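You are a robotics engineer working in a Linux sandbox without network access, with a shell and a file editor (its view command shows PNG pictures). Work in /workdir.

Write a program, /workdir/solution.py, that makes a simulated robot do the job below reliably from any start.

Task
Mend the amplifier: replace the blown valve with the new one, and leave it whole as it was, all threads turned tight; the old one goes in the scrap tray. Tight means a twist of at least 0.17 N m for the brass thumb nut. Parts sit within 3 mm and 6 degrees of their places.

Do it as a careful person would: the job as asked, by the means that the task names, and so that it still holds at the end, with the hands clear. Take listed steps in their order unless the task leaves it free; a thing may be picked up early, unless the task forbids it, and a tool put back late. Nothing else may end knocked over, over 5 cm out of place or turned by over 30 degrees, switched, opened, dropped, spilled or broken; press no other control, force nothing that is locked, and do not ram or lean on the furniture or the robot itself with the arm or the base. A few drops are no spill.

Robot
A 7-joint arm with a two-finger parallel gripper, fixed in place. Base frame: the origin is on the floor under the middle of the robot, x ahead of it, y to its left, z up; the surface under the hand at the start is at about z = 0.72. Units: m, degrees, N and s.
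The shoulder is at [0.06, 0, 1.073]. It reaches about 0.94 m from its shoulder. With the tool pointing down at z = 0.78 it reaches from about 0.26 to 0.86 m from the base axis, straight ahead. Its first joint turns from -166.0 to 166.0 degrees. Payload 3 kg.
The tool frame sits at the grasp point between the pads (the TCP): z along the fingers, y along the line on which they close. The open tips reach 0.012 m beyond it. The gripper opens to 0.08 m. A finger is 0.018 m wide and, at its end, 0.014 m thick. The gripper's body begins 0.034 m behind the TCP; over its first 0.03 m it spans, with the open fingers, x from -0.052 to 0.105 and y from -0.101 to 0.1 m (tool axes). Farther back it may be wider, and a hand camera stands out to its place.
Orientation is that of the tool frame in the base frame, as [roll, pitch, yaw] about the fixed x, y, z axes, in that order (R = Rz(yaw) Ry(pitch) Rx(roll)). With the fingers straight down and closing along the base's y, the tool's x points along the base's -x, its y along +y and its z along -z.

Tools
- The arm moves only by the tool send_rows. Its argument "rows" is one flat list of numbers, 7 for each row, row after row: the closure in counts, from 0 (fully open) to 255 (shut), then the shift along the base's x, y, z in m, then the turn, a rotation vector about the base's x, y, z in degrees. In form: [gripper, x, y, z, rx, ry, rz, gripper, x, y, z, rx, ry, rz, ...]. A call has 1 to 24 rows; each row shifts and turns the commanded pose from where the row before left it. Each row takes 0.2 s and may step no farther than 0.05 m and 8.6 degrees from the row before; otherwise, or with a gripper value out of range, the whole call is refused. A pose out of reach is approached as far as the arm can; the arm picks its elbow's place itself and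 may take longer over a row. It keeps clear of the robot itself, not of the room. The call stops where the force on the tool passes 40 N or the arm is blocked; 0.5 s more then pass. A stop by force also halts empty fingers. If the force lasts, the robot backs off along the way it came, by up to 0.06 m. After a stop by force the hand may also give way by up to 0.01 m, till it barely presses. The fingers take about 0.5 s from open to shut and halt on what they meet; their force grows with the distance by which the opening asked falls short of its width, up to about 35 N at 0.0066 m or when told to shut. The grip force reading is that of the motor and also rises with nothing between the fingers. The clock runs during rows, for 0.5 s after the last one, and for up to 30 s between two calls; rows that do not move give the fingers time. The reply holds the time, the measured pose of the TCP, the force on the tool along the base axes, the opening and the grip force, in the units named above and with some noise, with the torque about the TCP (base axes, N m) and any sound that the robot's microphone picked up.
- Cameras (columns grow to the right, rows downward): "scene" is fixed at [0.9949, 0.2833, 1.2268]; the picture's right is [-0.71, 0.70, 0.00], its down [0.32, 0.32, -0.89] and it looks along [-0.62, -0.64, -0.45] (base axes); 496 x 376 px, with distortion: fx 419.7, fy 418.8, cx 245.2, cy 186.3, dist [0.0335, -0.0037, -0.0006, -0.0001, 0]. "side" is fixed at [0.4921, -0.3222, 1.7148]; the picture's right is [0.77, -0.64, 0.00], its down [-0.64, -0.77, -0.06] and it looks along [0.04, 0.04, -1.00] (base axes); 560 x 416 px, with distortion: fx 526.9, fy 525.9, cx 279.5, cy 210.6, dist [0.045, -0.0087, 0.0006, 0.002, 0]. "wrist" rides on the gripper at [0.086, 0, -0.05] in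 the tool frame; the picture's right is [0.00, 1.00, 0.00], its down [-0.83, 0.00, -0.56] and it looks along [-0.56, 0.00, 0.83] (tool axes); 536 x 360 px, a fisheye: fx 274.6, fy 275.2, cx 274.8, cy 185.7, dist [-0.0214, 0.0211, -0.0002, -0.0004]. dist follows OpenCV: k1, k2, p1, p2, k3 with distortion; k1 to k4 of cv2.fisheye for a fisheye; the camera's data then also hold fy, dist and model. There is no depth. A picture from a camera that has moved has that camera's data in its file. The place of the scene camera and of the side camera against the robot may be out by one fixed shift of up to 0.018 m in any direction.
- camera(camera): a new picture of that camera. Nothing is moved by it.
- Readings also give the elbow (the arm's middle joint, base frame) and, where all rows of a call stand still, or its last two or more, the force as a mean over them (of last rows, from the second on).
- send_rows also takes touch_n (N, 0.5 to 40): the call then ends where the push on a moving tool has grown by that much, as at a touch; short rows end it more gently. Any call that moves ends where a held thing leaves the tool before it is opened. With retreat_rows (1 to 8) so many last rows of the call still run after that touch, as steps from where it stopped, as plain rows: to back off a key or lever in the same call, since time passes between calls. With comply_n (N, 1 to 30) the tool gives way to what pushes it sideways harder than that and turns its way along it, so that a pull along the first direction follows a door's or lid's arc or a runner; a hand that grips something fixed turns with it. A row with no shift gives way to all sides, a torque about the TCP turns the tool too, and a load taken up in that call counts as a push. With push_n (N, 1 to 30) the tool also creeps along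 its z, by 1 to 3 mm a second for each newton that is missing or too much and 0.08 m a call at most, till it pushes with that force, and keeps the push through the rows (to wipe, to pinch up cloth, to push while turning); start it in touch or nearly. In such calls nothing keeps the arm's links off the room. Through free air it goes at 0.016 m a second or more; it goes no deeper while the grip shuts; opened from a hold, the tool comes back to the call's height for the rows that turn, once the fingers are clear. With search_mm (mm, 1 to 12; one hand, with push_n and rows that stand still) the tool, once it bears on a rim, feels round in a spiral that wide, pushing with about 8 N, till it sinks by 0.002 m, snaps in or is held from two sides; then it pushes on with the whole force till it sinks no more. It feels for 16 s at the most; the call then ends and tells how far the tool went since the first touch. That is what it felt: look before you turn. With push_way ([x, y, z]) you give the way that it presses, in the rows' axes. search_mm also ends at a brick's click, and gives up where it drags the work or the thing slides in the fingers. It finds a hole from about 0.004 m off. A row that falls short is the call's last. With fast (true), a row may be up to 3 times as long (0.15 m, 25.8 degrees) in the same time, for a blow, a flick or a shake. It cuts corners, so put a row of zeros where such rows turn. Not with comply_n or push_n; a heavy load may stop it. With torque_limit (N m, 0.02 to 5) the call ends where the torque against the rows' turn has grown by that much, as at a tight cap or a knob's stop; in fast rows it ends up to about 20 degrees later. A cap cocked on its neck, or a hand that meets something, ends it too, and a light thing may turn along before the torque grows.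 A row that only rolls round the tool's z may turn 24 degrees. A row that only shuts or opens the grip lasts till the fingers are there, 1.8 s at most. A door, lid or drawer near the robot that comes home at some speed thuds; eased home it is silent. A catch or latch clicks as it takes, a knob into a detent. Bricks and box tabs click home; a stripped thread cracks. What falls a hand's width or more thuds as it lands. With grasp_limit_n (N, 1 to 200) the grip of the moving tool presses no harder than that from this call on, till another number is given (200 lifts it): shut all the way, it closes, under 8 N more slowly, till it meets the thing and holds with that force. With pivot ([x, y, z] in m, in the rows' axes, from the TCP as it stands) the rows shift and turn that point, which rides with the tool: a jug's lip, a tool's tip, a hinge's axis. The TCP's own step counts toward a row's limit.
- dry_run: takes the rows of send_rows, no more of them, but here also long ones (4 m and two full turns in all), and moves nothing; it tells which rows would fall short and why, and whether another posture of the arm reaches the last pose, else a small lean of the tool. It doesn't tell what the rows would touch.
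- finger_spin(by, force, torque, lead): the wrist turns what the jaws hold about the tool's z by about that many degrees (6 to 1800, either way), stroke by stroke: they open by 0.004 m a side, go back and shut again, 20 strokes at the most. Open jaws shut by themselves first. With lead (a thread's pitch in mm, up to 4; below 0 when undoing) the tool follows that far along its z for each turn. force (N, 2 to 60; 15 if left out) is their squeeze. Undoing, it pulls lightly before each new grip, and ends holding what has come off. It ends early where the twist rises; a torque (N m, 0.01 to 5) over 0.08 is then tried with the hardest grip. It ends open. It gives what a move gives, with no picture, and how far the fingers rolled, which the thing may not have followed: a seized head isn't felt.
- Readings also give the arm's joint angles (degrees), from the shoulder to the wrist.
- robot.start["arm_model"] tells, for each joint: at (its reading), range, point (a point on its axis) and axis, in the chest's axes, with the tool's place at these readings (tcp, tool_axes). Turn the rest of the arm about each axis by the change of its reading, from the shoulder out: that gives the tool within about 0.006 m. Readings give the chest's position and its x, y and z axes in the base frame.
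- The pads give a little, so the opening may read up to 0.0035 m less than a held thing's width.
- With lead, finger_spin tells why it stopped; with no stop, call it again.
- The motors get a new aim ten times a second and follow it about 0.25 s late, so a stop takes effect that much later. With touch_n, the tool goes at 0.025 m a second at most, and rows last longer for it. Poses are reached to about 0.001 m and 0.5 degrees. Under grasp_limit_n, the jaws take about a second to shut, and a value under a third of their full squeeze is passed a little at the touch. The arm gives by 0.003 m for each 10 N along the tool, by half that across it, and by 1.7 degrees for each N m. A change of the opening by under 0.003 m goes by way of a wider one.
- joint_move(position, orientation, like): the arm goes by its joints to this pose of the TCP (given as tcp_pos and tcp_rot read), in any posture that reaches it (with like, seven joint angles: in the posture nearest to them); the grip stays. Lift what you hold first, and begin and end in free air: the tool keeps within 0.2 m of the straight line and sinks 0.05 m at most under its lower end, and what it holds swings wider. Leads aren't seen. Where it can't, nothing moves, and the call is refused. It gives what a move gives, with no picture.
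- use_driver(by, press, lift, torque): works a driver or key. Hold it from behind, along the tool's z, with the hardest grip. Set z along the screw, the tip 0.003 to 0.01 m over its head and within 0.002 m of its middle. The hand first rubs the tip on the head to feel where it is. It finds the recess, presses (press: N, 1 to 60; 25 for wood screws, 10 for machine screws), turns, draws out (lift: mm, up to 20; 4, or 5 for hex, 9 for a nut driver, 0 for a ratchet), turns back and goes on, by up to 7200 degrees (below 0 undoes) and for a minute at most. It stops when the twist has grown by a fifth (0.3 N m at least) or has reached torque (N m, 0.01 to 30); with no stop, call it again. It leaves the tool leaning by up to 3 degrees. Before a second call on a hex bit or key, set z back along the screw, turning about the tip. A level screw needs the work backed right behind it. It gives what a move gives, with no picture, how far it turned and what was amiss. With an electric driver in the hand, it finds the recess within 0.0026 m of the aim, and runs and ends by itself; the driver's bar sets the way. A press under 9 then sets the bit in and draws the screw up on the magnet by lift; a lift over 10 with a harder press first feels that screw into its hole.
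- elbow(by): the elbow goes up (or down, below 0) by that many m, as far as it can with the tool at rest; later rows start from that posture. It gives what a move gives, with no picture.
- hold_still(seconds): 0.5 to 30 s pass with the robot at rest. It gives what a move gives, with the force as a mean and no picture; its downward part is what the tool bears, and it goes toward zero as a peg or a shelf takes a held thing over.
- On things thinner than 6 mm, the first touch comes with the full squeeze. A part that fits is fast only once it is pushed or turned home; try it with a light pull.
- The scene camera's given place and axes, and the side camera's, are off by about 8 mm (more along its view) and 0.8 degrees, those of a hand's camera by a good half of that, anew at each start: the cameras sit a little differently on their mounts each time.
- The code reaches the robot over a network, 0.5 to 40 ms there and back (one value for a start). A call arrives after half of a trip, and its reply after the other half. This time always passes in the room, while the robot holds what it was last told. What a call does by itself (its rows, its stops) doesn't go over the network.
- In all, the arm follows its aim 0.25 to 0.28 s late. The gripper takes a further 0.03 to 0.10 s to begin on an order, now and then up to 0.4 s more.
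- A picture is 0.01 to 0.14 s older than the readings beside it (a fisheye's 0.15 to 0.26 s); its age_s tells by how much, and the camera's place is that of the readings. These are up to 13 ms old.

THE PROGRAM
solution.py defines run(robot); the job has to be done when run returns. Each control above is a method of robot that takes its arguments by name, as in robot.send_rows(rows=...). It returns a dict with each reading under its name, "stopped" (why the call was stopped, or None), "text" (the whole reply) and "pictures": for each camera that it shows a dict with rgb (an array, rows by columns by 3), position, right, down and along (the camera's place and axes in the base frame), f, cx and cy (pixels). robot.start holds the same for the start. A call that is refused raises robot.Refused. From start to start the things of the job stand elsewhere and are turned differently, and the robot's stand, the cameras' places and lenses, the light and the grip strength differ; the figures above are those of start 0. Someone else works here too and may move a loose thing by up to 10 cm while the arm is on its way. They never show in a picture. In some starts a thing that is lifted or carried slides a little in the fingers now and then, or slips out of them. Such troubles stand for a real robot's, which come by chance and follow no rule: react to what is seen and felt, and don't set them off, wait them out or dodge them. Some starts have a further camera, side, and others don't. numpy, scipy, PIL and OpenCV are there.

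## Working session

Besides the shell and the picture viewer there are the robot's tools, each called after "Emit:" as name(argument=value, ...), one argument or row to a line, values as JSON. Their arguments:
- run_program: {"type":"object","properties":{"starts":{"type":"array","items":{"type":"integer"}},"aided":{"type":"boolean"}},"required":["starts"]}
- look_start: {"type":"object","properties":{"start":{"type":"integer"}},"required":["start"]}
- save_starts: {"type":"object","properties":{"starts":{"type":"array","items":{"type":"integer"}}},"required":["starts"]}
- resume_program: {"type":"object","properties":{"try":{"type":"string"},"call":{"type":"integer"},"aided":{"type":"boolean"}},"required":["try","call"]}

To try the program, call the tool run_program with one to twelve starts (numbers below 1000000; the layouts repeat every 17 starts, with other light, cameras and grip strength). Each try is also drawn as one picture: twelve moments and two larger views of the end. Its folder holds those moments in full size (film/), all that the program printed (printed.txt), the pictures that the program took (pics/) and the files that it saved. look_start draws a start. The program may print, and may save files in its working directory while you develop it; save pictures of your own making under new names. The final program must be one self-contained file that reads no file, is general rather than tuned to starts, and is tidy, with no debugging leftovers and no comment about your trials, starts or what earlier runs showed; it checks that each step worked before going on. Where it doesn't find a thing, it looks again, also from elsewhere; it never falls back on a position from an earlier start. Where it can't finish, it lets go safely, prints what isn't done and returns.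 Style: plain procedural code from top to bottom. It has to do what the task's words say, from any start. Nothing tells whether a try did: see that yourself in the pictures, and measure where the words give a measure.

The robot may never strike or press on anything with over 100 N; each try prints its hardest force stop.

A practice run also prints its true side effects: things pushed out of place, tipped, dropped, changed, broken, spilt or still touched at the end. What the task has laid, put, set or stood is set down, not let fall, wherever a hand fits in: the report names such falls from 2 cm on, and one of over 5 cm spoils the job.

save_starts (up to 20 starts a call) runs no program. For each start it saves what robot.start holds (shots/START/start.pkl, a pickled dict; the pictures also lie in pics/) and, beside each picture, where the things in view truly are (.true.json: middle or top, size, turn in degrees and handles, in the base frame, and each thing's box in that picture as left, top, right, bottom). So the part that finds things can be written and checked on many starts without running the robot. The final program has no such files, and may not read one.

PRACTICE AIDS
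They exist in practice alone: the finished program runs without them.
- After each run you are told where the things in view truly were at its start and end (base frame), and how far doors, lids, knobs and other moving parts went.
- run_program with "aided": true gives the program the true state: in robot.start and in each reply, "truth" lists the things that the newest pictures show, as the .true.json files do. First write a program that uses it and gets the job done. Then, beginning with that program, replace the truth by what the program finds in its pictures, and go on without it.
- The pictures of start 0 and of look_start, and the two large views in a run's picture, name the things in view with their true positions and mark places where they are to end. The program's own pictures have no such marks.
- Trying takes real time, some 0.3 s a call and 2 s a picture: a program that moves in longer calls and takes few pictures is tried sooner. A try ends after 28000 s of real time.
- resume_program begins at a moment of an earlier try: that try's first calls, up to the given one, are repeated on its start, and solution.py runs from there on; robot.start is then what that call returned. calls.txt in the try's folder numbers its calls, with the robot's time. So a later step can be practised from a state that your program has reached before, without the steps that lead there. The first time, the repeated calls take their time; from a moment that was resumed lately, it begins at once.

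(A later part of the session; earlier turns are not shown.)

```bash
cd /workdir && cat src/a_head.py src/b_motion.py
```

```text
"""Replace the blown valve of the amplifier and close the amplifier again."""

from collections import Counter
from itertools import product

import cv2
import numpy as np
from scipy import ndimage, optimize
from scipy.spatial.transform import Rotation

SHOULDER = np.array([0.06, 0.0, 1.073])
LENS = np.array([0.086, 0.0, -0.05])
GAZE = np.array([-0.562, 0.0, 0.827])
UP = np.array([0.0, 0.0, 1.0])
TABLE = 0.72

# The amplifier's frame lies on the table under the cage: x along the cage, y to the back.
DECK = 0.048
SOCKET = -0.044
SEATS = {"left nut": np.array([-0.106, 0.0, DECK + 0.002]), "right nut": np.array([0.106, 0.0, DECK + 0.002]),
         "cage": np.array([0.0, 0.0, DECK]), "shield": np.array([SOCKET, 0.0, DECK]),
         "blown valve": np.array([SOCKET, 0.0, DECK + 0.001]), "new valve": np.array([SOCKET, 0.0, DECK + 0.001])}

# Solids are rounded upright blocks: middle x and y, half sizes x and y, corner radius, bottom, top.
SOLIDS = {
    "amplifier": [(0.0, 0.036, 0.13, 0.074, 0.0, 0.0, DECK),
                  (0.04, -0.045, 0.035, 0.007, 0.0, 0.012, 0.036),
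                  (-0.062, 0.078, 0.037, 0.016, 0.0, DECK, 0.112),
                  (-0.062, 0.078, 0.028, 0.028, 0.0, DECK, 0.10),
                  (0.032, 0.078, 0.028, 0.016, 0.0, DECK, 0.098),
                  (0.032, 0.078, 0.02, 0.026, 0.0, DECK, 0.09),
                  (0.1, 0.08, 0.0, 0.0, 0.015, DECK, 0.103),
                  (0.004, 0.0, 0.0, 0.0, 0.011, DECK, 0.122),
                  (0.044, 0.0, 0.0, 0.0, 0.011, DECK, 0.122),
                  (SOCKET, 0.0, 0.0, 0.0, 0.013, DECK, 0.064),
                  (-0.106, 0.0, 0.0, 0.0, 0.003, DECK, 0.064),
                  (0.106, 0.0, 0.0, 0.0, 0.003, DECK, 0.064)],
    "cage": [(0.0, 0.0, 0.066, 0.026, 0.0, 0.0, 0.088), (0.0, 0.0, 0.12, 0.014, 0.0, 0.0, 0.002)],
    "shield": [(0.0, 0.0, 0.0, 0.0, 0.015, 0.0, 0.062)],
    "valve": [(0.0, 0.0, 0.0, 0.0, 0.011, 0.0, 0.056)],
    "nut": [(0.0, 0.0, 0.0, 0.0, 0.012, 0.0045, 0.014), (0.0, 0.0, 0.0, 0.0, 0.006, 0.0, 0.0045)],
    "tray": [(0.0, 0.0, 0.065, 0.05, 0.0, 0.0, 0.004),
             (0.0, 0.048, 0.065, 0.002, 0.0, 0.0, 0.028), (0.0, -0.048, 0.065, 0.002, 0.0, 0.0, 0.028),
             (0.063, 0.0, 0.002, 0.05, 0.0, 0.0, 0.028), (-0.063, 0.0, 0.002, 0.05, 0.0, 0.0, 0.028)],
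    "holder": [(0.0, 0.0, 0.04, 0.04, 0.0, 0.0, 0.008), (0.0, 0.0, 0.023, 0.023, 0.0, 0.0, 0.026)],
}

# For each kind of part: the height of the grip, the width there, the opening beforehand, the squeeze, the lift that frees it.
GRIPS = {"nut": (0.017, 0.0235, 0.04, 200.0, 0.035), "cage": (0.072, 0.052, 0.08, 200.0, 0.095),
         "shield": (0.049, 0.0297, 0.05, 200.0, 0.07), "valve": (0.044, 0.0212, 0.044, 15.0, 0.04)}

# The lean of the hand that grips a thing to tip it up.
ASLANT = 48.0

# How high a part catches when it misses its seat, and how high a nut stands when it is free of its thread.
RIM = 0.016
THREAD = 0.0065

# Half the length of a pad's stroke along a nut, and how far a leaning pad's middle is from the TCP at the nut's height.
STROKE = 0.0085
PAD_MIDDLE = 0.0023

state = {}
world = {}


class Trouble(Exception):
    """A step did not work."""


def attempt(action, *arguments):
    """Do something; false, with the reason printed, if it went wrong."""
    try:
        action(*arguments)
    except (Trouble, state["robot"].Refused) as trouble:
        print(f"Trouble: {trouble}.")
        return False
    return True


# ---------------------------------------------------------------- geometry

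def wrap(angle, around=0.0):
    return (angle - around + 180.0) % 360.0 - 180.0 + around


def heading(angle):
    return np.array([np.cos(np.radians(angle)), np.sin(np.radians(angle)), 0.0])


def direction(vector):
    return np.degrees(np.arctan2(vector[1], vector[0]))


def bearing(point):
    return direction(point - SHOULDER)


def at_height(point, z):
    return np.array([point[0], point[1], z])


def apart(one, other):
    return np.hypot(one[0] - other[0], one[1] - other[1])


def attitude(yaw, lean=0.0):
    """Fingers down, camera facing along yaw; the hand leans that way by lean."""
    return Rotation.from_euler("ZY", [yaw, lean + 180.0], degrees=True)


def backward(yaw, lean):
    return np.sin(np.radians(lean)) * heading(yaw) + np.cos(np.radians(lean)) * UP


def kind(name):
    return name.split()[-1]


def thing(at, yaw=0.0, lying=False, inverted=False):
    """A place: the middle of the underside, and the turn (if lying, the way its top points)."""
    return {"at": np.array(at, float), "yaw": float(yaw), "lying": lying, "inverted": inverted}


def local(place, points):
    """Points given in the frame of a place, in the base frame."""
    axes = np.array([heading(place["yaw"]), heading(place["yaw"] + 90.0), UP])
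    return place["at"] + np.asarray(points, float) @ axes


def within(place, points):
    """Points given in the base frame, in the frame of a place."""
    axes = np.array([heading(place["yaw"]), heading(place["yaw"] + 90.0), UP])
    return (np.asarray(points) - place["at"]) @ axes.T


def on_amplifier(x, y, z):
    return local(world["amplifier"], (x, y, z))


def seat_of(name):
    return thing(on_amplifier(*SEATS[name]), world["amplifier"]["yaw"])


def size(name):
    """A part's radius, if it is round, and its height."""
    return SOLIDS[kind(name)][0][4], SOLIDS[kind(name)][0][6]


def own_frame(name, place):
    """Origin and axes of the frame in which a thing stands upright on its foot."""
    radius, height = size(name)
    along, across = heading(place["yaw"]), heading(place["yaw"] + 90.0)
    if place["lying"]:
        return place["at"] - height / 2 * along + radius * UP, np.array([-UP, across, along])
    if place["inverted"]:
        return place["at"] + height * UP, np.array([-along, across, -UP])
    return place["at"], np.array([along, across, UP])


def placed(name, place, points):
    """Points given in a thing's own frame, in the base frame."""
    origin, axes = own_frame(name, place)
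    return origin + points @ axes


def moved_by(place, shift, turn=0.0):
    return dict(place, at=place["at"] + shift, yaw=place["yaw"] + turn)


def distance_to(name, place, points):
    """How far each point is from a thing; below zero inside it."""
    origin, axes = own_frame(name, place)
    inner = (points - origin) @ axes.T
    x, y, z = inner[..., 0:1], inner[..., 1:2], inner[..., 2:3]
    cx, cy, half_x, half_y, radius, bottom, top = np.array(SOLIDS[kind(name)]).T
    dx, dy = np.abs(x - cx) - half_x, np.abs(y - cy) - half_y
    side = np.hypot(np.maximum(dx, 0), np.maximum(dy, 0)) + np.minimum(np.maximum(dx, dy), 0) - radius
    over = np.maximum(bottom - z, z - top)
    return (np.hypot(np.maximum(side, 0), np.maximum(over, 0)) + np.minimum(np.maximum(side, over), 0)).min(axis=-1)


def support(name, points):
    """The height at which a thing would rest over each point: on the table, or on the flat top of another."""
    height = np.full(np.shape(points)[:-1], TABLE)
    for other, place in world.items():
        inner = within(place, points)
        for x, y, half_x, half_y, _, _, top in SOLIDS[kind(other)] if other != name else []:
            over = (np.abs(inner[..., 0] - x) < half_x) & (np.abs(inner[..., 1] - y) < half_y) & (min(half_x, half_y) > 0.012)
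            height = np.where(over, np.maximum(height, place["at"][2] + top), height)
    return height


# ---------------------------------------------------------------- room for the hand and the arm

def loft(sections, step):
    """Points on a body given by sections (distance behind the TCP, x from, x to, y from, y to)."""
    sections = np.array(sections)
    points = []
    for back in np.linspace(sections[0, 0], sections[-1, 0], int(np.ptp(sections[:, 0]) / step) + 2):
        x0, x1, y0, y1 = (np.interp(back, sections[:, 0], sections[:, i]) for i in range(1, 5))
        xs, ys = np.linspace(x0, x1, int((x1 - x0) / step) + 2), np.linspace(y0, y1, int((y1 - y0) / step) + 2)
        points += [(x, y, -back) for x in xs for y in ys if back == sections[0, 0] or x in (x0, x1) or y in (y0, y1)]
    return np.array(points)


FINGER = loft([(-0.012, -0.009, 0.009, 0.0, 0.014), (0.008, -0.009, 0.009, 0.0, 0.016), (0.037, -0.011, 0.011, 0.0, 0.027)], 0.008)
PALM = np.vstack([loft([(0.037, -0.018, 0.018, -0.101, 0.101), (0.07, -0.026, 0.026, -0.101, 0.101), (0.1, -0.032, 0.032, -0.098, 0.098)], 0.012),
                  loft([(0.045, -0.052, -0.02, -0.022, 0.022), (0.09, -0.052, -0.02, -0.022, 0.022)], 0.012),
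                  loft([(0.043, 0.075, 0.097, -0.022, 0.022), (0.055, 0.07, 0.108, -0.022, 0.022), (0.085, 0.03, 0.11, -0.022, 0.022)], 0.012),
                  loft([(0.1, -0.045, 0.045, -0.045, 0.045), (0.2, -0.055, 0.055, -0.055, 0.055)], 0.025)])


def table_map(layer, points):
    """The values of one of the table's maps under points."""
    grid = state["table"]["grid"]
    cells = np.clip(np.round((points - grid[0, 0])[:, :2] / 0.01).astype(int), 0, len(grid) - 1)
    return state["table"][layer][cells[:, 0], cells[:, 1]]


def clearance(point, yaw, lean, width, skip=(), load=None, above=0.0):
    """The least gap between the things on the table and what is above a height of the hand and its load."""
    finger = FINGER + (0.0, width / 2, 0.0)
    parts = [PALM, finger, finger * (1.0, -1.0, 1.0)] + ([] if load is None else [load])
    points = attitude(yaw, lean).apply(np.vstack(parts)) + point
    palm, points = points[:len(PALM)], points[points[:, 2] > above]
    gap = np.min(palm[:, 2] - (table_map("ground", palm) if "table" in state else TABLE))
    for name, place in world.items():
        if name not in skip and apart(place["at"], point) < 0.45:
            gap = min(gap, distance_to(name, place, points).min())
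    return gap


def wrist_yaw(point, yaw):
    """The same yaw, written so that it lies in the range of the last joint."""
    return wrap(yaw, bearing(point) + 45.0)


def arm_shape(point, yaw, lean):
    """About how far the arm stretches to its wrist, and how far the wrist is bent in the arm's plane."""
    back = backward(yaw, lean)
    wrist = point + 0.207 * back - SHOULDER
    along = wrist @ back
    span = np.hypot(along, np.linalg.norm(wrist - along * back) - 0.088)
    tilt = np.arctan2(back @ heading(direction(wrist)), back[2])
    rise = np.arctan2(wrist[2] + 0.088 * np.sin(tilt), np.hypot(*wrist[:2]) - 0.088 * np.cos(tilt))
    forearm = rise - np.arccos(np.clip((0.0476 + span ** 2) / (0.7856 * span), -1.0, 1.0))
    return span, 78.0 + np.degrees(forearm + tilt)


def arm_room(point, yaw, lean):
    """About the degrees left to the nearest limit of the arm: its stretch or a wrist joint's stop."""
    span, bend = arm_shape(point, yaw, lean)
    return min(2000.0 * (0.716 - span), bend + 30.0, 164.0 - abs(wrap(yaw - bearing(point) - 45.0)))


# ---------------------------------------------------------------- moving the arm

def note(reply):
    turn = Rotation.from_euler("xyz", reply["tcp_rot"], degrees=True)
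    yaw = direction(turn.apply([0.0, 1.0, 0.0])) - 90.0
    back = turn.apply([0.0, 0.0, -1.0])
    tcp = np.array(reply["tcp_pos"])
    state.update(reply=reply, tcp=tcp, turn=turn, width=reply["gripper_width"], yaw=wrist_yaw(tcp, yaw),
                 lean=np.degrees(np.arctan2(back @ heading(yaw), back[2])),
                 snapped=state.get("snapped") or "heard: snap" in reply["text"])
    return reply


def row(shift=(0.0, 0.0, 0.0), turn=(0.0, 0.0, 0.0), width=None):
    """One row; a width, once given, holds for all later rows."""
    if width is not None:
        state["closure"] = float(np.clip(255.0 * (1.0 - width / 0.08), 0.0, 255.0))
    return [state["closure"], *shift, *turn]


def flat(rows):
    return [float(value) for one in rows for value in one]


def send(rows, **options):
    """Run the rows; true if they all ran."""
    for first in range(0, len(rows), 24):
        reply = note(state["robot"].send_rows(rows=flat(rows[first:first + 24]), **options))
        if reply["stopped"] or "out of reach" in reply["text"]:
            return False
    return True


def path_rows(poses, step=0.045, swing=8.0, pause=2):
    """Rows that lead from the present pose through poses given as (point, yaw, lean), with a pause at each."""
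    rows = []
    point, yaw, lean, turn = state["tcp"], state["yaw"], state["lean"], state["turn"]
    for goal, goal_yaw, goal_lean in poses:
        goal_yaw = wrist_yaw(goal, goal_yaw)
        count = int(max(1, np.ceil(np.linalg.norm(goal - point) / step),
                        np.ceil(np.hypot(goal_yaw - yaw, goal_lean - lean) / swing)))
        askew = (turn * attitude(yaw, lean).inv()).as_rotvec()
        for part in np.arange(1, count + 1) / count:
            after = Rotation.from_rotvec(askew * (1 - part)) * attitude(yaw + part * (goal_yaw - yaw), lean + part * (goal_lean - lean))
            change = (after * turn.inv()).as_rotvec(degrees=True)
            rows.append(row((goal - point) / count, change * min(1.0, (swing + 0.5) / (np.linalg.norm(change) + 1e-9))))
            turn = after
        rows += [row()] * pause
        point, yaw, lean = goal, goal_yaw, goal_lean
    return rows


def shift_rows(by, turn=(0.0, 0.0, 0.0), step=0.045, swing=8.0):
    count = int(max(1, np.ceil(np.linalg.norm(by) / step), np.ceil(np.linalg.norm(turn) / swing)))
    return [row(np.asarray(by) / count, np.asarray(turn) / count)] * count


def shift(by, turn=(0.0, 0.0, 0.0), step=0.045, swing=8.0, **options):
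    return send(shift_rows(by, turn, step, swing), **options)


def move(point, yaw, lean, step=0.045, **options):
    return send(path_rows([(point, yaw, lean)], step, pause=1), **options)


def settle(point, yaw, lean, within=0.0005):
    """Take out what the last move left of its error."""
    for _ in range(4):
        miss = point - state["tcp"]
        angle = (attitude(yaw, lean) * state["turn"].inv()).as_rotvec(degrees=True)
        if np.linalg.norm(miss) < within and np.linalg.norm(angle) < 0.4:
            return
        gain = 1.0 if np.linalg.norm(miss) > 0.0015 else 0.7
        if not send(shift_rows(gain * miss, gain * angle) + [row()]):
            raise Trouble("the hand is held up")


def jaws(width, force=200.0):
    send([row(width=width)], grasp_limit_n=force)


def force_now():
    """The mean force on the tool at rest."""
    send([row()] * 3)
    return np.array(state["reply"].get("mean force", state["reply"]["contact_force"]))


def touch_down(depth, force=2.5):
    """Sink slowly; true if something was met."""
    return not shift((0.0, 0.0, -depth), step=0.0012, touch_n=force)


def between(start, goal):
    (point, yaw, lean), (end, end_yaw, end_lean) = start, goal
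    yaw, end_yaw = wrist_yaw(point, yaw), wrist_yaw(end, end_yaw)
    count = int(max(np.linalg.norm(end - point) / 0.02, abs(end_yaw - yaw) / 10.0, abs(end_lean - lean) / 8.0)) + 1
    return [(point + part * (end - point), yaw + part * (end_yaw - yaw), lean + part * (end_lean - lean))
            for part in np.arange(count + 1) / count]


def leg_gap(start, goal, width, load):
    """The least clearance between two poses; below zero also where the arm cannot follow."""
    poses = between(start, goal)
    if min(arm_room(*pose) for pose in poses) < min(0.0, arm_room(*start) - 2.0):
        return -1.0
    return min(clearance(*pose, width, (), load) for pose in poses)


def ways_to(goal, load):
    """Ways to a pose, the lowest first: up, across and down. A straight wrist may flip, so upright crossings go before it."""
    point, yaw, lean = state["tcp"], state["yaw"], state["lean"]
    safe = TABLE + 0.09 + (0.02 if load is None else max(0.0, -attitude(*goal[1:]).apply(load)[:, 2].min() - 0.015))
    if apart(point, goal[0]) < 0.01 and abs(wrap(goal[1] - yaw)) < 3.0 and abs(goal[2] - lean) < 3.0:
        yield [goal]
    last_resorts = []
    for eased in (0.0, 8.0, 16.0):
        first, last = (min(0.0, one + eased) if one < 0.0 else one for one in (lean, goal[2]))
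        for height in max(min(point[2], goal[0][2]), safe) + np.arange(0.0, 0.25, 0.015):
            leave, arrive = (at_height(p, max(p[2], height)) for p in (point, goal[0]))
            inner = [p - max(0.0, apart(p, SHOULDER) - 0.62) * heading(bearing(p)) for p in (leave, arrive)]
            direct = [(leave, yaw, first), (arrive, goal[1], last), goal]
            if min(arm_shape(*pose)[1] for pose in between(*direct[:2])) > 15.0:
                yield direct
            else:
                last_resorts.append(direct)
            yield [direct[0], (inner[0], yaw, 0.0), (inner[1], goal[1], 0.0), *direct[1:]]
    yield from last_resorts


def take_way(point, yaw, lean):
    """Go to a pose, if there is a way; only its first and last legs may pass close to things."""
    width, load = max(state["width"], 0.08 * (1.0 - state["closure"] / 255.0)), state.get("load")
    start, goal = (state["tcp"], state["yaw"], state["lean"]), (point, yaw, lean)
    leaving, arriving = (min(0.02, clearance(*pose, width, (), load)) - 0.003 for pose in (start, goal))
    for way in ways_to(goal, load):
        needs = [leaving] + [0.02] * (len(way) - 2) + [arriving] if len(way) > 1 else [min(leaving, arriving)]
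        legs = list(zip([start] + way, way))
        if any(leg_gap(*leg, width, load) < need for leg, need in zip(legs, needs)):
            continue
        way = [end for begin, end in legs if np.linalg.norm(end[0] - begin[0]) > 1e-4 or end[1:] != begin[1:]] or [goal]
        if "would fall short" in state["robot"].dry_run(rows=flat(path_rows(way, 0.3, 40.0, 0))):
            continue
        if not send(path_rows(way, 0.045 if load is None else 0.03) + [row()]):
            raise Trouble("the hand was stopped on its way")
        return True
    return False


def high_point(angle):
    return at_height(SHOULDER + 0.48 * heading(angle), 1.05)


def wrist_flipped():
    joints = state["reply"]["joint angles"]
    return joints[5] < 0.0 and abs(joints[4]) > 100.0


def unwind():
    """Take the hand high over the table, and there bring the arm back to its plain posture."""
    angle = bearing(state["tcp"])
    if any(take_way(high_point(angle), angle, lean) for lean in sorted((-50.0, -35.0, -20.0, 0.0), reverse=not wrist_flipped())):
        note(state["robot"].joint_move(position=high_point(angle).tolist(), orientation=attitude(angle).as_euler("xyz", degrees=True).tolist(),
                                       like=[float(angle), -10.0, 0.0, 125.0, 0.0, 60.0, -45.0]))


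def travel(point, yaw, lean=0.0):
    """Go to a pose; an arm that has wound itself up unwinds first."""
    if "load" not in state and (abs(state["reply"]["joint angles"][2]) > 60.0 or wrist_flipped()):
        unwind()
    if not take_way(point, yaw, lean):
        unwind()
        if not take_way(point, yaw, lean):
            raise Trouble("there is no clear way for the hand")
```

```bash
cd /workdir && cat src/c_camera.py src/d_fit.py
```

```text
# ---------------------------------------------------------------- the wrist camera

def ramp(value, low, high):
    return np.clip((value - low) / (high - low), 0.0, 1.0)


def blur(image, sigma):
    return cv2.GaussianBlur(image, (0, 0), sigma)


def camera_pose(picture, mount=None):
    """Place and axes of the camera, with the error of its mount taken out."""
    mount = state["mount"] if mount is None else mount
    return picture["position"] + picture["axes"] @ mount[:3], picture["axes"] @ Rotation.from_rotvec(mount[3:]).as_matrix()


def stretch(picture, angle):
    k, square = picture["dist"], angle * angle
    return 1.0 + square * (k[0] + square * (k[1] + square * (k[2] + square * k[3])))


def project(picture, points, mount=None):
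    lens, axes = camera_pose(picture, mount)
    seen = (np.asarray(points) - lens) @ axes
    off = np.hypot(seen[..., 0], seen[..., 1]) + 1e-12
    angle = np.minimum(np.arctan2(off, seen[..., 2]), 1.5)
    flat_view = seen[..., :2] * (angle * stretch(picture, angle) / off)[..., None]
    return flat_view * (picture["f"], picture["fy"]) + (picture["cx"], picture["cy"])


def sample(image, pixels):
    """The image's values at a table of pixels; zero outside it."""
    return cv2.remap(image, np.ascontiguousarray(pixels, np.float32), None, cv2.INTER_LINEAR)


def paint(mask, pixels, value, margin):
    hull = cv2.convexHull(np.round(pixels).astype(np.int32))
    cv2.fillConvexPoly(mask, hull, value)
    cv2.polylines(mask, [hull], True, value, 2 * margin + 1)


def colour_layers(colour):
    """Layers that tell, from 0 to 1, what each pixel looks like; colours count from the table's green."""
    logs = np.log(blur(colour, 1.0) + 4.0)
    warm, cool = logs[..., 0] - logs[..., 1], logs[..., 2] - logs[..., 1]
    if "tint" not in state:
        green = (warm + cool < -0.1) & (warm < 0.1) & (cool > -0.45) & (logs[..., 1] > 4.0)
        state["tint"] = [float(np.median(one[green])) for one in (warm, cool, logs[..., 1])]
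    warm, cool = warm - state["tint"][0], cool - state["tint"][1]
    grey = colour.mean(axis=2)
    detail = blur(np.abs(blur(grey, 0.9) - blur(grey, 1.8)) / (blur(grey, 4.0) + 20.0), 1.5)
    busy = ramp(detail - 1.5 * np.percentile(detail, 30), 0.002, 0.014)
    table = ramp(0.17 - np.hypot(np.maximum(warm, -0.6 * warm), 0.7 * cool), 0.0, 0.06) * (1.0 - busy)
    red, yellow = ramp(warm + cool, 0.45, 0.75), ramp(-cool - 0.5 * warm, 0.3, 0.55)
    wood = ramp(0.25 - np.hypot(warm - 0.42, cool + 0.28), 0.0, 0.1)
    bare = table * ramp(logs[..., 1] - state["tint"][2], -0.55, -0.35) * (1.0 - ramp(blur(warm + cool, 1.5), 0.06, 0.12))
    paper = ramp(logs[..., 1] - state["tint"][2], 0.0, 0.2) * ramp(warm, 0.08, 0.14) * (1.0 - np.maximum(red, yellow))
    return {"red": red, "yellow": yellow, "wood": wood, "bare": bare, "paper": paper,
            "grey": (1.0 - table) * (1.0 - np.maximum(np.maximum(red, yellow), wood))}


def edge_layers(colour):
    """Images in which outlines are steps, and the way in which edges run (as twice their angle)."""
    smooth = blur(colour, 0.7)
    red, green, blue = (smooth[..., i] * np.exp(-tint) for i, tint in enumerate((state["tint"][0], 0.0, state["tint"][1])))
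    level = blur(smooth.mean(axis=2), 5.0) + 20.0
    steps = {"red": (red - green) / level, "yellow": (green - blue) / level, "any": np.log(smooth + 20.0)}
    down, across = np.gradient(blur(steps["any"], 0.6), axis=(0, 1))
    power = (across ** 2 + down ** 2).sum(axis=2)
    grain = np.dstack([(across ** 2 - down ** 2).sum(axis=2), 2.0 * (across * down).sum(axis=2)])
    return {"steps": steps, "grain": blur(grain / (power + 8.0 * np.percentile(power, 30) + 2e-4)[..., None], 0.8)}


def prepared(taken):
    picture = dict(taken)
    left, _, right = np.linalg.svd(np.array([taken["right"], taken["down"], taken["along"]]).T)
    colour = taken["rgb"].astype(np.float32)
    picture.update(colour_layers(colour), axes=left @ right)
    picture.update(edge_layers(colour))
    rows, columns = np.indices(colour.shape[:2])
    mask = (np.hypot(columns - taken["cx"], rows - taken["cy"]) < 1.05 * taken["f"]).astype(np.float32)
    finger = np.vstack([FINGER, [(0.012, 0.035, -0.045), (0.012, -0.012, -0.045)]]) + (0.0, state["width"] / 2, 0.0)
    for part in [finger, finger * (1.0, -1.0, 1.0)] + ([state["load"]] if "load" in state else []):
        paint(mask, project(picture, state["turn"].apply(part) + state["tcp"]), 0.0, 8)
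    picture["open"] = cv2.erode(mask, np.ones((5, 5)), borderValue=0.0)
    return picture


def take_picture():
    return prepared(state["robot"].camera(camera="wrist")["pictures"]["wrist"])


def viewpoint(point, yaw, lean, distance):
    """Where the TCP is when the camera has the point before it at this distance."""
    return point - attitude(yaw, lean).apply(LENS + distance * GAZE)


def hidden(lens, points, scene):
    """Which points lie behind the things of the scene."""
    way = (lens - points) / np.linalg.norm(lens - points, axis=1, keepdims=True)
    probes = points[:, None] + way[:, None] * np.arange(0.004, 0.12, 0.007)[:, None]
    gaps = [distance_to(name, place, probes).min(axis=1) for name, place in scene.items() if apart(place["at"], points[0]) < 0.35]
    return np.min(gaps + [np.ones(len(points))], axis=0) < -0.0008


def look_at(point, yaw, lean, distance, name=None):
    """A picture of the point from about this side, or from the nearest side with room, and with a view of the named thing."""
    others = {other: place for other, place in world.items() if name not in (None, other)}
    choices = []
    for turn, tip, more in product(range(-120, 121, 15), (0, -10, 10, -20, 20), (0.0, 0.03, 0.06, 0.1)):
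        tcp = viewpoint(point, yaw + turn, lean + tip, distance + more)
        blocked = hidden(tcp + attitude(yaw + turn, lean + tip).apply(LENS), point[None], others)[0]
        choices.append((abs(turn) + 1.5 * abs(tip) + 600.0 * more + 80.0 * blocked, (tcp, yaw + turn, lean + tip)))
    for _, pose in sorted(choices, key=lambda one: one[0]):
        if pose[0][2] > TABLE + 0.03 and arm_room(*pose) > 15.0 and clearance(*pose, state["width"], (), state.get("load")) > 0.02:
            travel(*pose)
            return take_picture()
    raise Trouble("there is no room to look")


# ---------------------------------------------------------------- fitting shapes to pictures

def lathe(profile):
    """Corners of a round body given by (radius, height) pairs."""
    return np.array([radius * heading(angle) + z * UP for radius, z in profile for angle in range(0, 360, 12)])


def block(xs, ys, zs):
    return np.array([(x, y, z) for x in xs for y in ys for z in zs])


def ball(radius, step):
    return radius * lathe([(np.cos(angle), np.sin(angle)) for angle in np.radians(np.arange(-90, 91, step))])


def rounded(xs, ys, zs, radius):
    return (block(*[(low + radius, high - radius) for low, high in (xs, ys, zs)])[:, None] + ball(radius, 30)[::2]).reshape(-1, 3)


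DOME = ball(0.0107, 12) + 0.0425 * UP
SHIELD_HOLE = lathe([(0.0063, 0.062)])

# For each kind of thing: the layer that shows it, the image in which its outline is a step, and its convex bodies.
LOOKS = {
    "amplifier": ("red", "red", [rounded((-0.1298, 0.1298), (-0.0386, 0.1106), (0.005, 0.0475), 0.004)]),
    "cage": ("grey", "any", [block((-0.066, 0.066), (-0.026, 0.026), (0.0, 0.088)), block((-0.12, 0.12), (-0.014, 0.014), (0.0, 0.002))]),
    "shield": ("grey", "any", [lathe([(0.015, 0.0), (0.015, 0.062)]), lathe([(0.015, 0.062)]), lathe([(0.015, 0.0)])]),
    "valve": ("grey", "any", [np.vstack([lathe([(0.01, 0.007), (0.0108, 0.008)]), DOME]), DOME]),
    "nut": ("yellow", "yellow", [lathe([(0.0126, 0.005), (0.0126, 0.0135)]), lathe([(0.0065, 0.0), (0.0065, 0.0045)])]),
    "tray": ("yellow", "yellow", [rounded((-0.064, 0.064), (-0.049, 0.049), (0.0, 0.028), 0.004)]),
    "holder": ("wood", "any", [block((-0.04, 0.04), (-0.04, 0.04), (0.0, 0.008)), block((-0.023, 0.023), (-0.023, 0.023), (0.008, 0.026))]),
}
LARGE = ("amplifier", "cage", "tray")

# The heights at which a standing thing is sought, and the range and step of the turns that are tried.
SLICES = {"amplifier": [0.03], "cage": [0.002, 0.03, 0.07], "tray": [0.016], "holder": [0.02], "nut": [0.008],
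          "valve": [0.012, 0.028, 0.046], "shield": [0.05, 0.06]}
TURNS = {"amplifier": (360, 6), "cage": (180, 6), "tray": (180, 10), "holder": (90, 10)}


def riders(name, place):
    """The parts that now sit on the amplifier, each at its seat."""
    return {part: thing(local(place, SEATS[part]), place["yaw"]) for part in state["fitted"] if name == "amplifier"}


def free_pixels(picture, name, level):
    """The part of a picture that the hand leaves free, and the known things that could hide this one at a level or pass for it."""
    mask, layer = picture["open"].copy(), LOOKS[kind(name)][0]
    spread = np.linspace(-1.0, 1.0, 5)
    for other, place in world.items():
        for x, y, half_x, half_y, radius, bottom, top in SOLIDS[kind(other)] if other != name else []:
            hides = name != "amplifier" and place["at"][2] + top > level + 0.002
            if LOOKS[kind(other)][0] == layer or (hides and (layer == "grey" or name in state["fallen"])):
                corners = block(x + (half_x + radius) * spread, y + (half_y + radius) * spread, (bottom, top))
                paint(mask, project(picture, placed(other, place, corners)), 0.0, 5 if layer == "grey" else 2)
    return mask


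def level_map(pictures, masks, layer, grid):
    """A layer's mean over the pictures, at a grid of points."""
    total, weight = 0.0, 0.0
    for picture, mask in zip(pictures, masks):
        pixels = project(picture, grid)
        shown = sample(mask, pixels)
        total, weight = total + shown * sample(picture[layer], pixels), weight + shown
    return total / np.maximum(weight, min(1.5, len(pictures)))


def square_grid(middle, reach, step):
    steps = np.arange(-round(reach / step), round(reach / step) + 1) * step
    return np.stack([*np.meshgrid(middle[0] + steps, middle[1] + steps, indexing="ij"), np.full((len(steps),) * 2, TABLE)], axis=-1)


def on_table(point):
    return "table" not in state or cv2.pointPolygonTest(state["table"]["rim"], (float(point[0]), float(point[1])), True) > 0.015


def sweep_level(pictures, masks, name, grid, step):
    """Scored places on a level grid: the thing's layer should fill its solids and end around them."""
    layer = LOOKS[kind(name)][0]
    stencil = square_grid((0.0, 0.0), 0.18 if kind(name) in LARGE else 0.06, step)
    poses = [(yaw, False) for yaw in range(0, *TURNS.get(kind(name), (1, 1)))]
    poses += [(yaw, True) for yaw in range(0, 180, 15) if size(name)[0]]
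    maps = {z: level_map(pictures, masks, layer, grid + z * UP) for z in SLICES[kind(name)] + [0.012] * poses[-1][1]}
    found = []
    for yaw, lying in poses:
        heights = [0.012] if lying else SLICES[kind(name)]
        gaps = np.array([distance_to(name, thing(TABLE * UP, yaw, lying), stencil + z * UP) for z in heights])
        inside = np.array([ndimage.binary_fill_holes(gap < (0.002 if kind(name) in LARGE else -0.001)) for gap in gaps])
        outside = (gaps > 0.012) & (gaps < 0.026) & ~inside
        kernels = (inside / inside.sum() - (1.8 if kind(name) in ("valve", "shield") else 1.0) * outside / outside.sum()).astype(np.float32)
        score = sum(cv2.filter2D(maps[z], -1, kernel, borderType=cv2.BORDER_CONSTANT) for z, kernel in zip(heights, kernels))
        peaks = (score == cv2.dilate(score, np.ones((7, 7)))) & (score > 0.15)
        found += [(value, thing(point, yaw, lying)) for value, point in zip(score[peaks], grid[peaks])]
    return found


def sweep(pictures, name, around, reach, count):
    """The likeliest places of a thing on the table; one that has fallen may also rest on another."""
    step = 0.006 if kind(name) in LARGE else 0.003
    grid, found = square_grid(around, reach + 0.05, step), []
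    highest = TABLE + (0.0 if name not in state["fallen"] else 0.2 if kind(name) == "nut" else DECK + 0.001)
    for level in [one for one in np.unique(support(name, grid)) if one <= highest]:
        masks = [free_pixels(picture, name, level) for picture in pictures]
        found += sweep_level(pictures, masks, name, grid + (level - TABLE) * UP, step)
    places = []
    for value, place in sorted(found, key=lambda one: -one[0]):
        at = place["at"]
        rivals = [other["at"] for _, other in places if other["lying"] == place["lying"]]
        if len(rivals) == count or apart(at, around) > reach or not (kind(name) in ("amplifier", "tray") or on_table(at)):
            continue
        taken = any(distance_to(other, world[other], at + 0.015 * UP) < -0.002 for other in world if other != name)
        again = any(np.linalg.norm(at - other) < 0.015 for other in rivals)
        if not taken and not again and at[2] < support(name, at) + 0.003:
            places.append((value, place))
    return places


def outline(picture, name, place, body, scene):
    """Points of a body's outline that the picture shows (in the thing's frame), and the outward way at each."""
    lens = camera_pose(picture)[0]
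    rays = placed(name, place, body) - lens
    ring = body[cv2.convexHull((rays[:, :2] / np.maximum(-rays[:, 2:], 0.005)).astype(np.float32), returnPoints=False)[:, 0]]
    ring = np.vstack([ring, ring[:1]])
    run = np.concatenate([[0.0], np.cumsum(np.linalg.norm(np.diff(ring, axis=0), axis=1))])
    marks = np.linspace(0.0, run[-1], int(np.clip(run[-1] / 0.003, 40, 120)), endpoint=False)
    points, ahead = (np.stack([np.interp(marks + more, run, ring[:, i]) for i in range(3)], axis=1) for more in (0.0, 0.001))
    pixels = project(picture, placed(name, place, points))
    along = project(picture, placed(name, place, ahead)) - pixels
    normals = along[:, ::-1] * (1.0, -1.0) / (np.linalg.norm(along, axis=1, keepdims=True) + 1e-9)
    normals *= np.sign(np.sum(normals * (pixels - pixels.mean(axis=0))))
    shown = (sample(picture["open"], pixels[None])[0] > 0.99) & ~hidden(lens, placed(name, place, points), scene)
    return points[shown], normals[shown]


def outlines(pictures, name, place, only=None):
    """All outlines of a thing, for the amplifier with its nuts, or only one body's: (picture, step image, points, normals)."""
    scene = {**world, name: place, **riders(name, place)}
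    _, step_image, own = LOOKS[kind(name)]
    if kind(name) == "valve":
        del scene[name]
        own = own[:1] if place["lying"] else own
    bodies = [(step_image, body) for body in (own if only is None else [only])]
    bodies += [("yellow", LOOKS["nut"][2][0] + SEATS[part]) for part in riders(name, place) if kind(part) == "nut"]
    found = [(picture, layer, *outline(picture, name, place, body, scene)) for picture in pictures for layer, body in bodies]
    return [one for one in found if len(one[2])]


def agreement(pictures, name, place, shifts, only=None):
    """How well the pictures' edges run along the outline, from -1 to 1, for each shift of the place."""
    total, count = np.zeros(len(shifts)), 10.0
    for picture, _, points, normals in outlines(pictures, name, place, only):
        grain = sample(picture["grain"], project(picture, placed(name, place, points) + shifts[:, None]))
        doubled = np.stack([normals[:, 0] ** 2 - normals[:, 1] ** 2, 2.0 * normals[:, 0] * normals[:, 1]], axis=1)
        total, count = total + np.sum(grain * doubled, axis=(1, 2)), count + len(points)
    return total / count


def valve_ends(pictures, name, place):
    """A lying valve's middle and the way its top points: its pins are stripes along it, its discs stripes across."""
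    along, across = np.meshgrid(np.arange(-100, 101) * 0.0005, np.arange(-14, 15) * 0.0005)
    strip = local(place, np.stack([along, across, np.full(along.shape, size(name)[0])], axis=-1))
    stripes, busy = 0.0, 0.0
    for picture in pictures:
        lengthwise, crosswise = (np.mean(slope ** 2, axis=0) for slope in np.gradient(sample(picture["steps"]["any"].mean(axis=2), project(picture, strip))))
        total = lengthwise + crosswise + 0.5 * np.mean(lengthwise + crosswise)
        stripes, busy = stripes + (lengthwise - crosswise) / total, busy + (lengthwise + crosswise) / total
    choices = []
    for way in (1.0, -1.0):
        for middle in np.arange(-0.014, 0.0141, 0.001):
            mm = 1000.0 * way * (along[0] - middle)
            pattern = np.interp(mm, (-30, -27, -16, -12.5, -10, 4, 7, 14, 17), (0.0, 1.0, 1.0, -1.0, 0.0, 0.0, -1.0, -0.8, 0.0))
            extent = np.interp(np.abs(mm), (6, 12, 27, 31, 35, 36), (-1.0, 1.0, 1.0, -1.0, -1.0, 0.0))
            choices.append((stripes @ pattern + 0.5 * busy @ extent, way, middle))
    _, way, middle = max(choices)
    return thing(place["at"] + middle * heading(place["yaw"]), place["yaw"] + 90.0 * (1.0 - way), True)


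def shield_ends(pictures, name, place):
    """Which way a shield's top is: that end has a small hole in a flat face, the other is all open."""
    shifts = block(*[np.arange(-4, 5) * 0.0005] * 2, [0.0])
    holed = agreement(pictures, name, place, shifts, SHIELD_HOLE).max()
    if not place["lying"]:
        return dict(place, inverted=bool(holed < 0.27))
    other = moved_by(place, 0.0, 180.0)
    return place if holed > agreement(pictures, name, other, shifts, SHIELD_HOLE).max() else other


def rests(name, place):
    """The heights at which a thing near a place may rest: it may be in the holder, or a nut may be back on its stud."""
    if kind(name) in ("valve", "nut") and "holder" in world and apart(place["at"], world["holder"]["at"]) < 0.07:
        return TABLE + np.array([0.0, 0.008, 0.017, 0.026])
    if kind(name) == "nut" and not place["lying"] and apart(place["at"], seat_of(name)["at"]) < 0.012:
        return seat_of(name)["at"][2] + np.array([THREAD, RIM])
    return [place["at"][2]]


def snap(pictures, name, place):
    """The place nearby whose outline agrees best with the pictures."""
    heights, steps = rests(name, place), np.arange(-0.009, 0.0091, 0.0015)
    turns = np.arange(-2, 3) * 6.0 if place["lying"] else [0.0] if size(name)[0] else np.arange(-2, 3) * 3.0
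    shifts = block(*[(2.0 if len(heights) > 2 else 1.0) * steps] * 2, [0.0])
    if place["lying"] and kind(name) == "valve":
        shifts = steps[:, None] * heading(place["yaw"] + 90.0)
    choices = []
    for height, turn in product(heights, turns):
        start = moved_by(place, (height - place["at"][2]) * UP, turn)
        values = agreement(pictures, name, start, shifts)
        choices.append((values.max(), moved_by(start, shifts[values.argmax()])))
    return max(choices, key=lambda one: one[0])


def nearest_steps(picture, layer, pixels, normals, reach):
    """Where the picture has a step near each outline point, and how clear it is."""
    offsets = np.arange(-reach - 1.0, reach + 1.01, 0.5)
    profile = sample(picture["steps"][layer], pixels[:, None] + normals[:, None] * offsets[:, None])
    slope = profile[:, :-2] - profile[:, 2:]
    slope = np.linalg.norm(slope, axis=2) / 1.7 if layer == "any" else slope
    offsets = offsets[1:-1]
    best = np.clip(np.argmax(slope * np.exp(-0.5 * (offsets / reach) ** 2), axis=1), 1, len(offsets) - 2)
    before, peak, after = (slope[np.arange(len(best)), best + i] for i in (-1, 0, 1))
    between = np.clip(0.5 * (before - after) / np.minimum(before - 2 * peak + after, -1e-6), -1.5, 1.5)
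    return pixels + normals * (offsets[best] + 0.5 * between)[:, None], ramp(peak, 0.008, 0.05)


def refine(pictures, name, place, reaches=(3.0, 2.0, 1.5), calibrate=False):
    """Move a place, and the camera's mount if asked, till the outlines lie on the pictures' steps."""
    for reach in reaches:
        marks = [(picture, points, normals, *nearest_steps(picture, layer, project(picture, placed(name, place, points)), normals, reach))
                 for picture, layer, points, normals in outlines(pictures, name, place)]

        def moved(change):
            return moved_by(place, 0.001 * at_height(change, 0.0), 0.5 * change[2])

        def mount(change):
            return state["mount"] + change[3:] * np.repeat([0.001, 0.004], 3) if calibrate else state["mount"]

        def misses(change):
            return np.concatenate([0.1 * change[:3], mount(change) * np.repeat([100.0, 60.0], 3)] + [
                clear * np.sum((project(picture, placed(name, moved(change), points), mount(change)) - found) * normals, axis=1)
                for picture, points, normals, found, clear in marks])

        change = optimize.least_squares(misses, np.zeros(9 if calibrate else 3), loss="cauchy", f_scale=0.3 * reach, max_nfev=15).x
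        place, state["mount"] = moved(change), mount(change)
    return place
```

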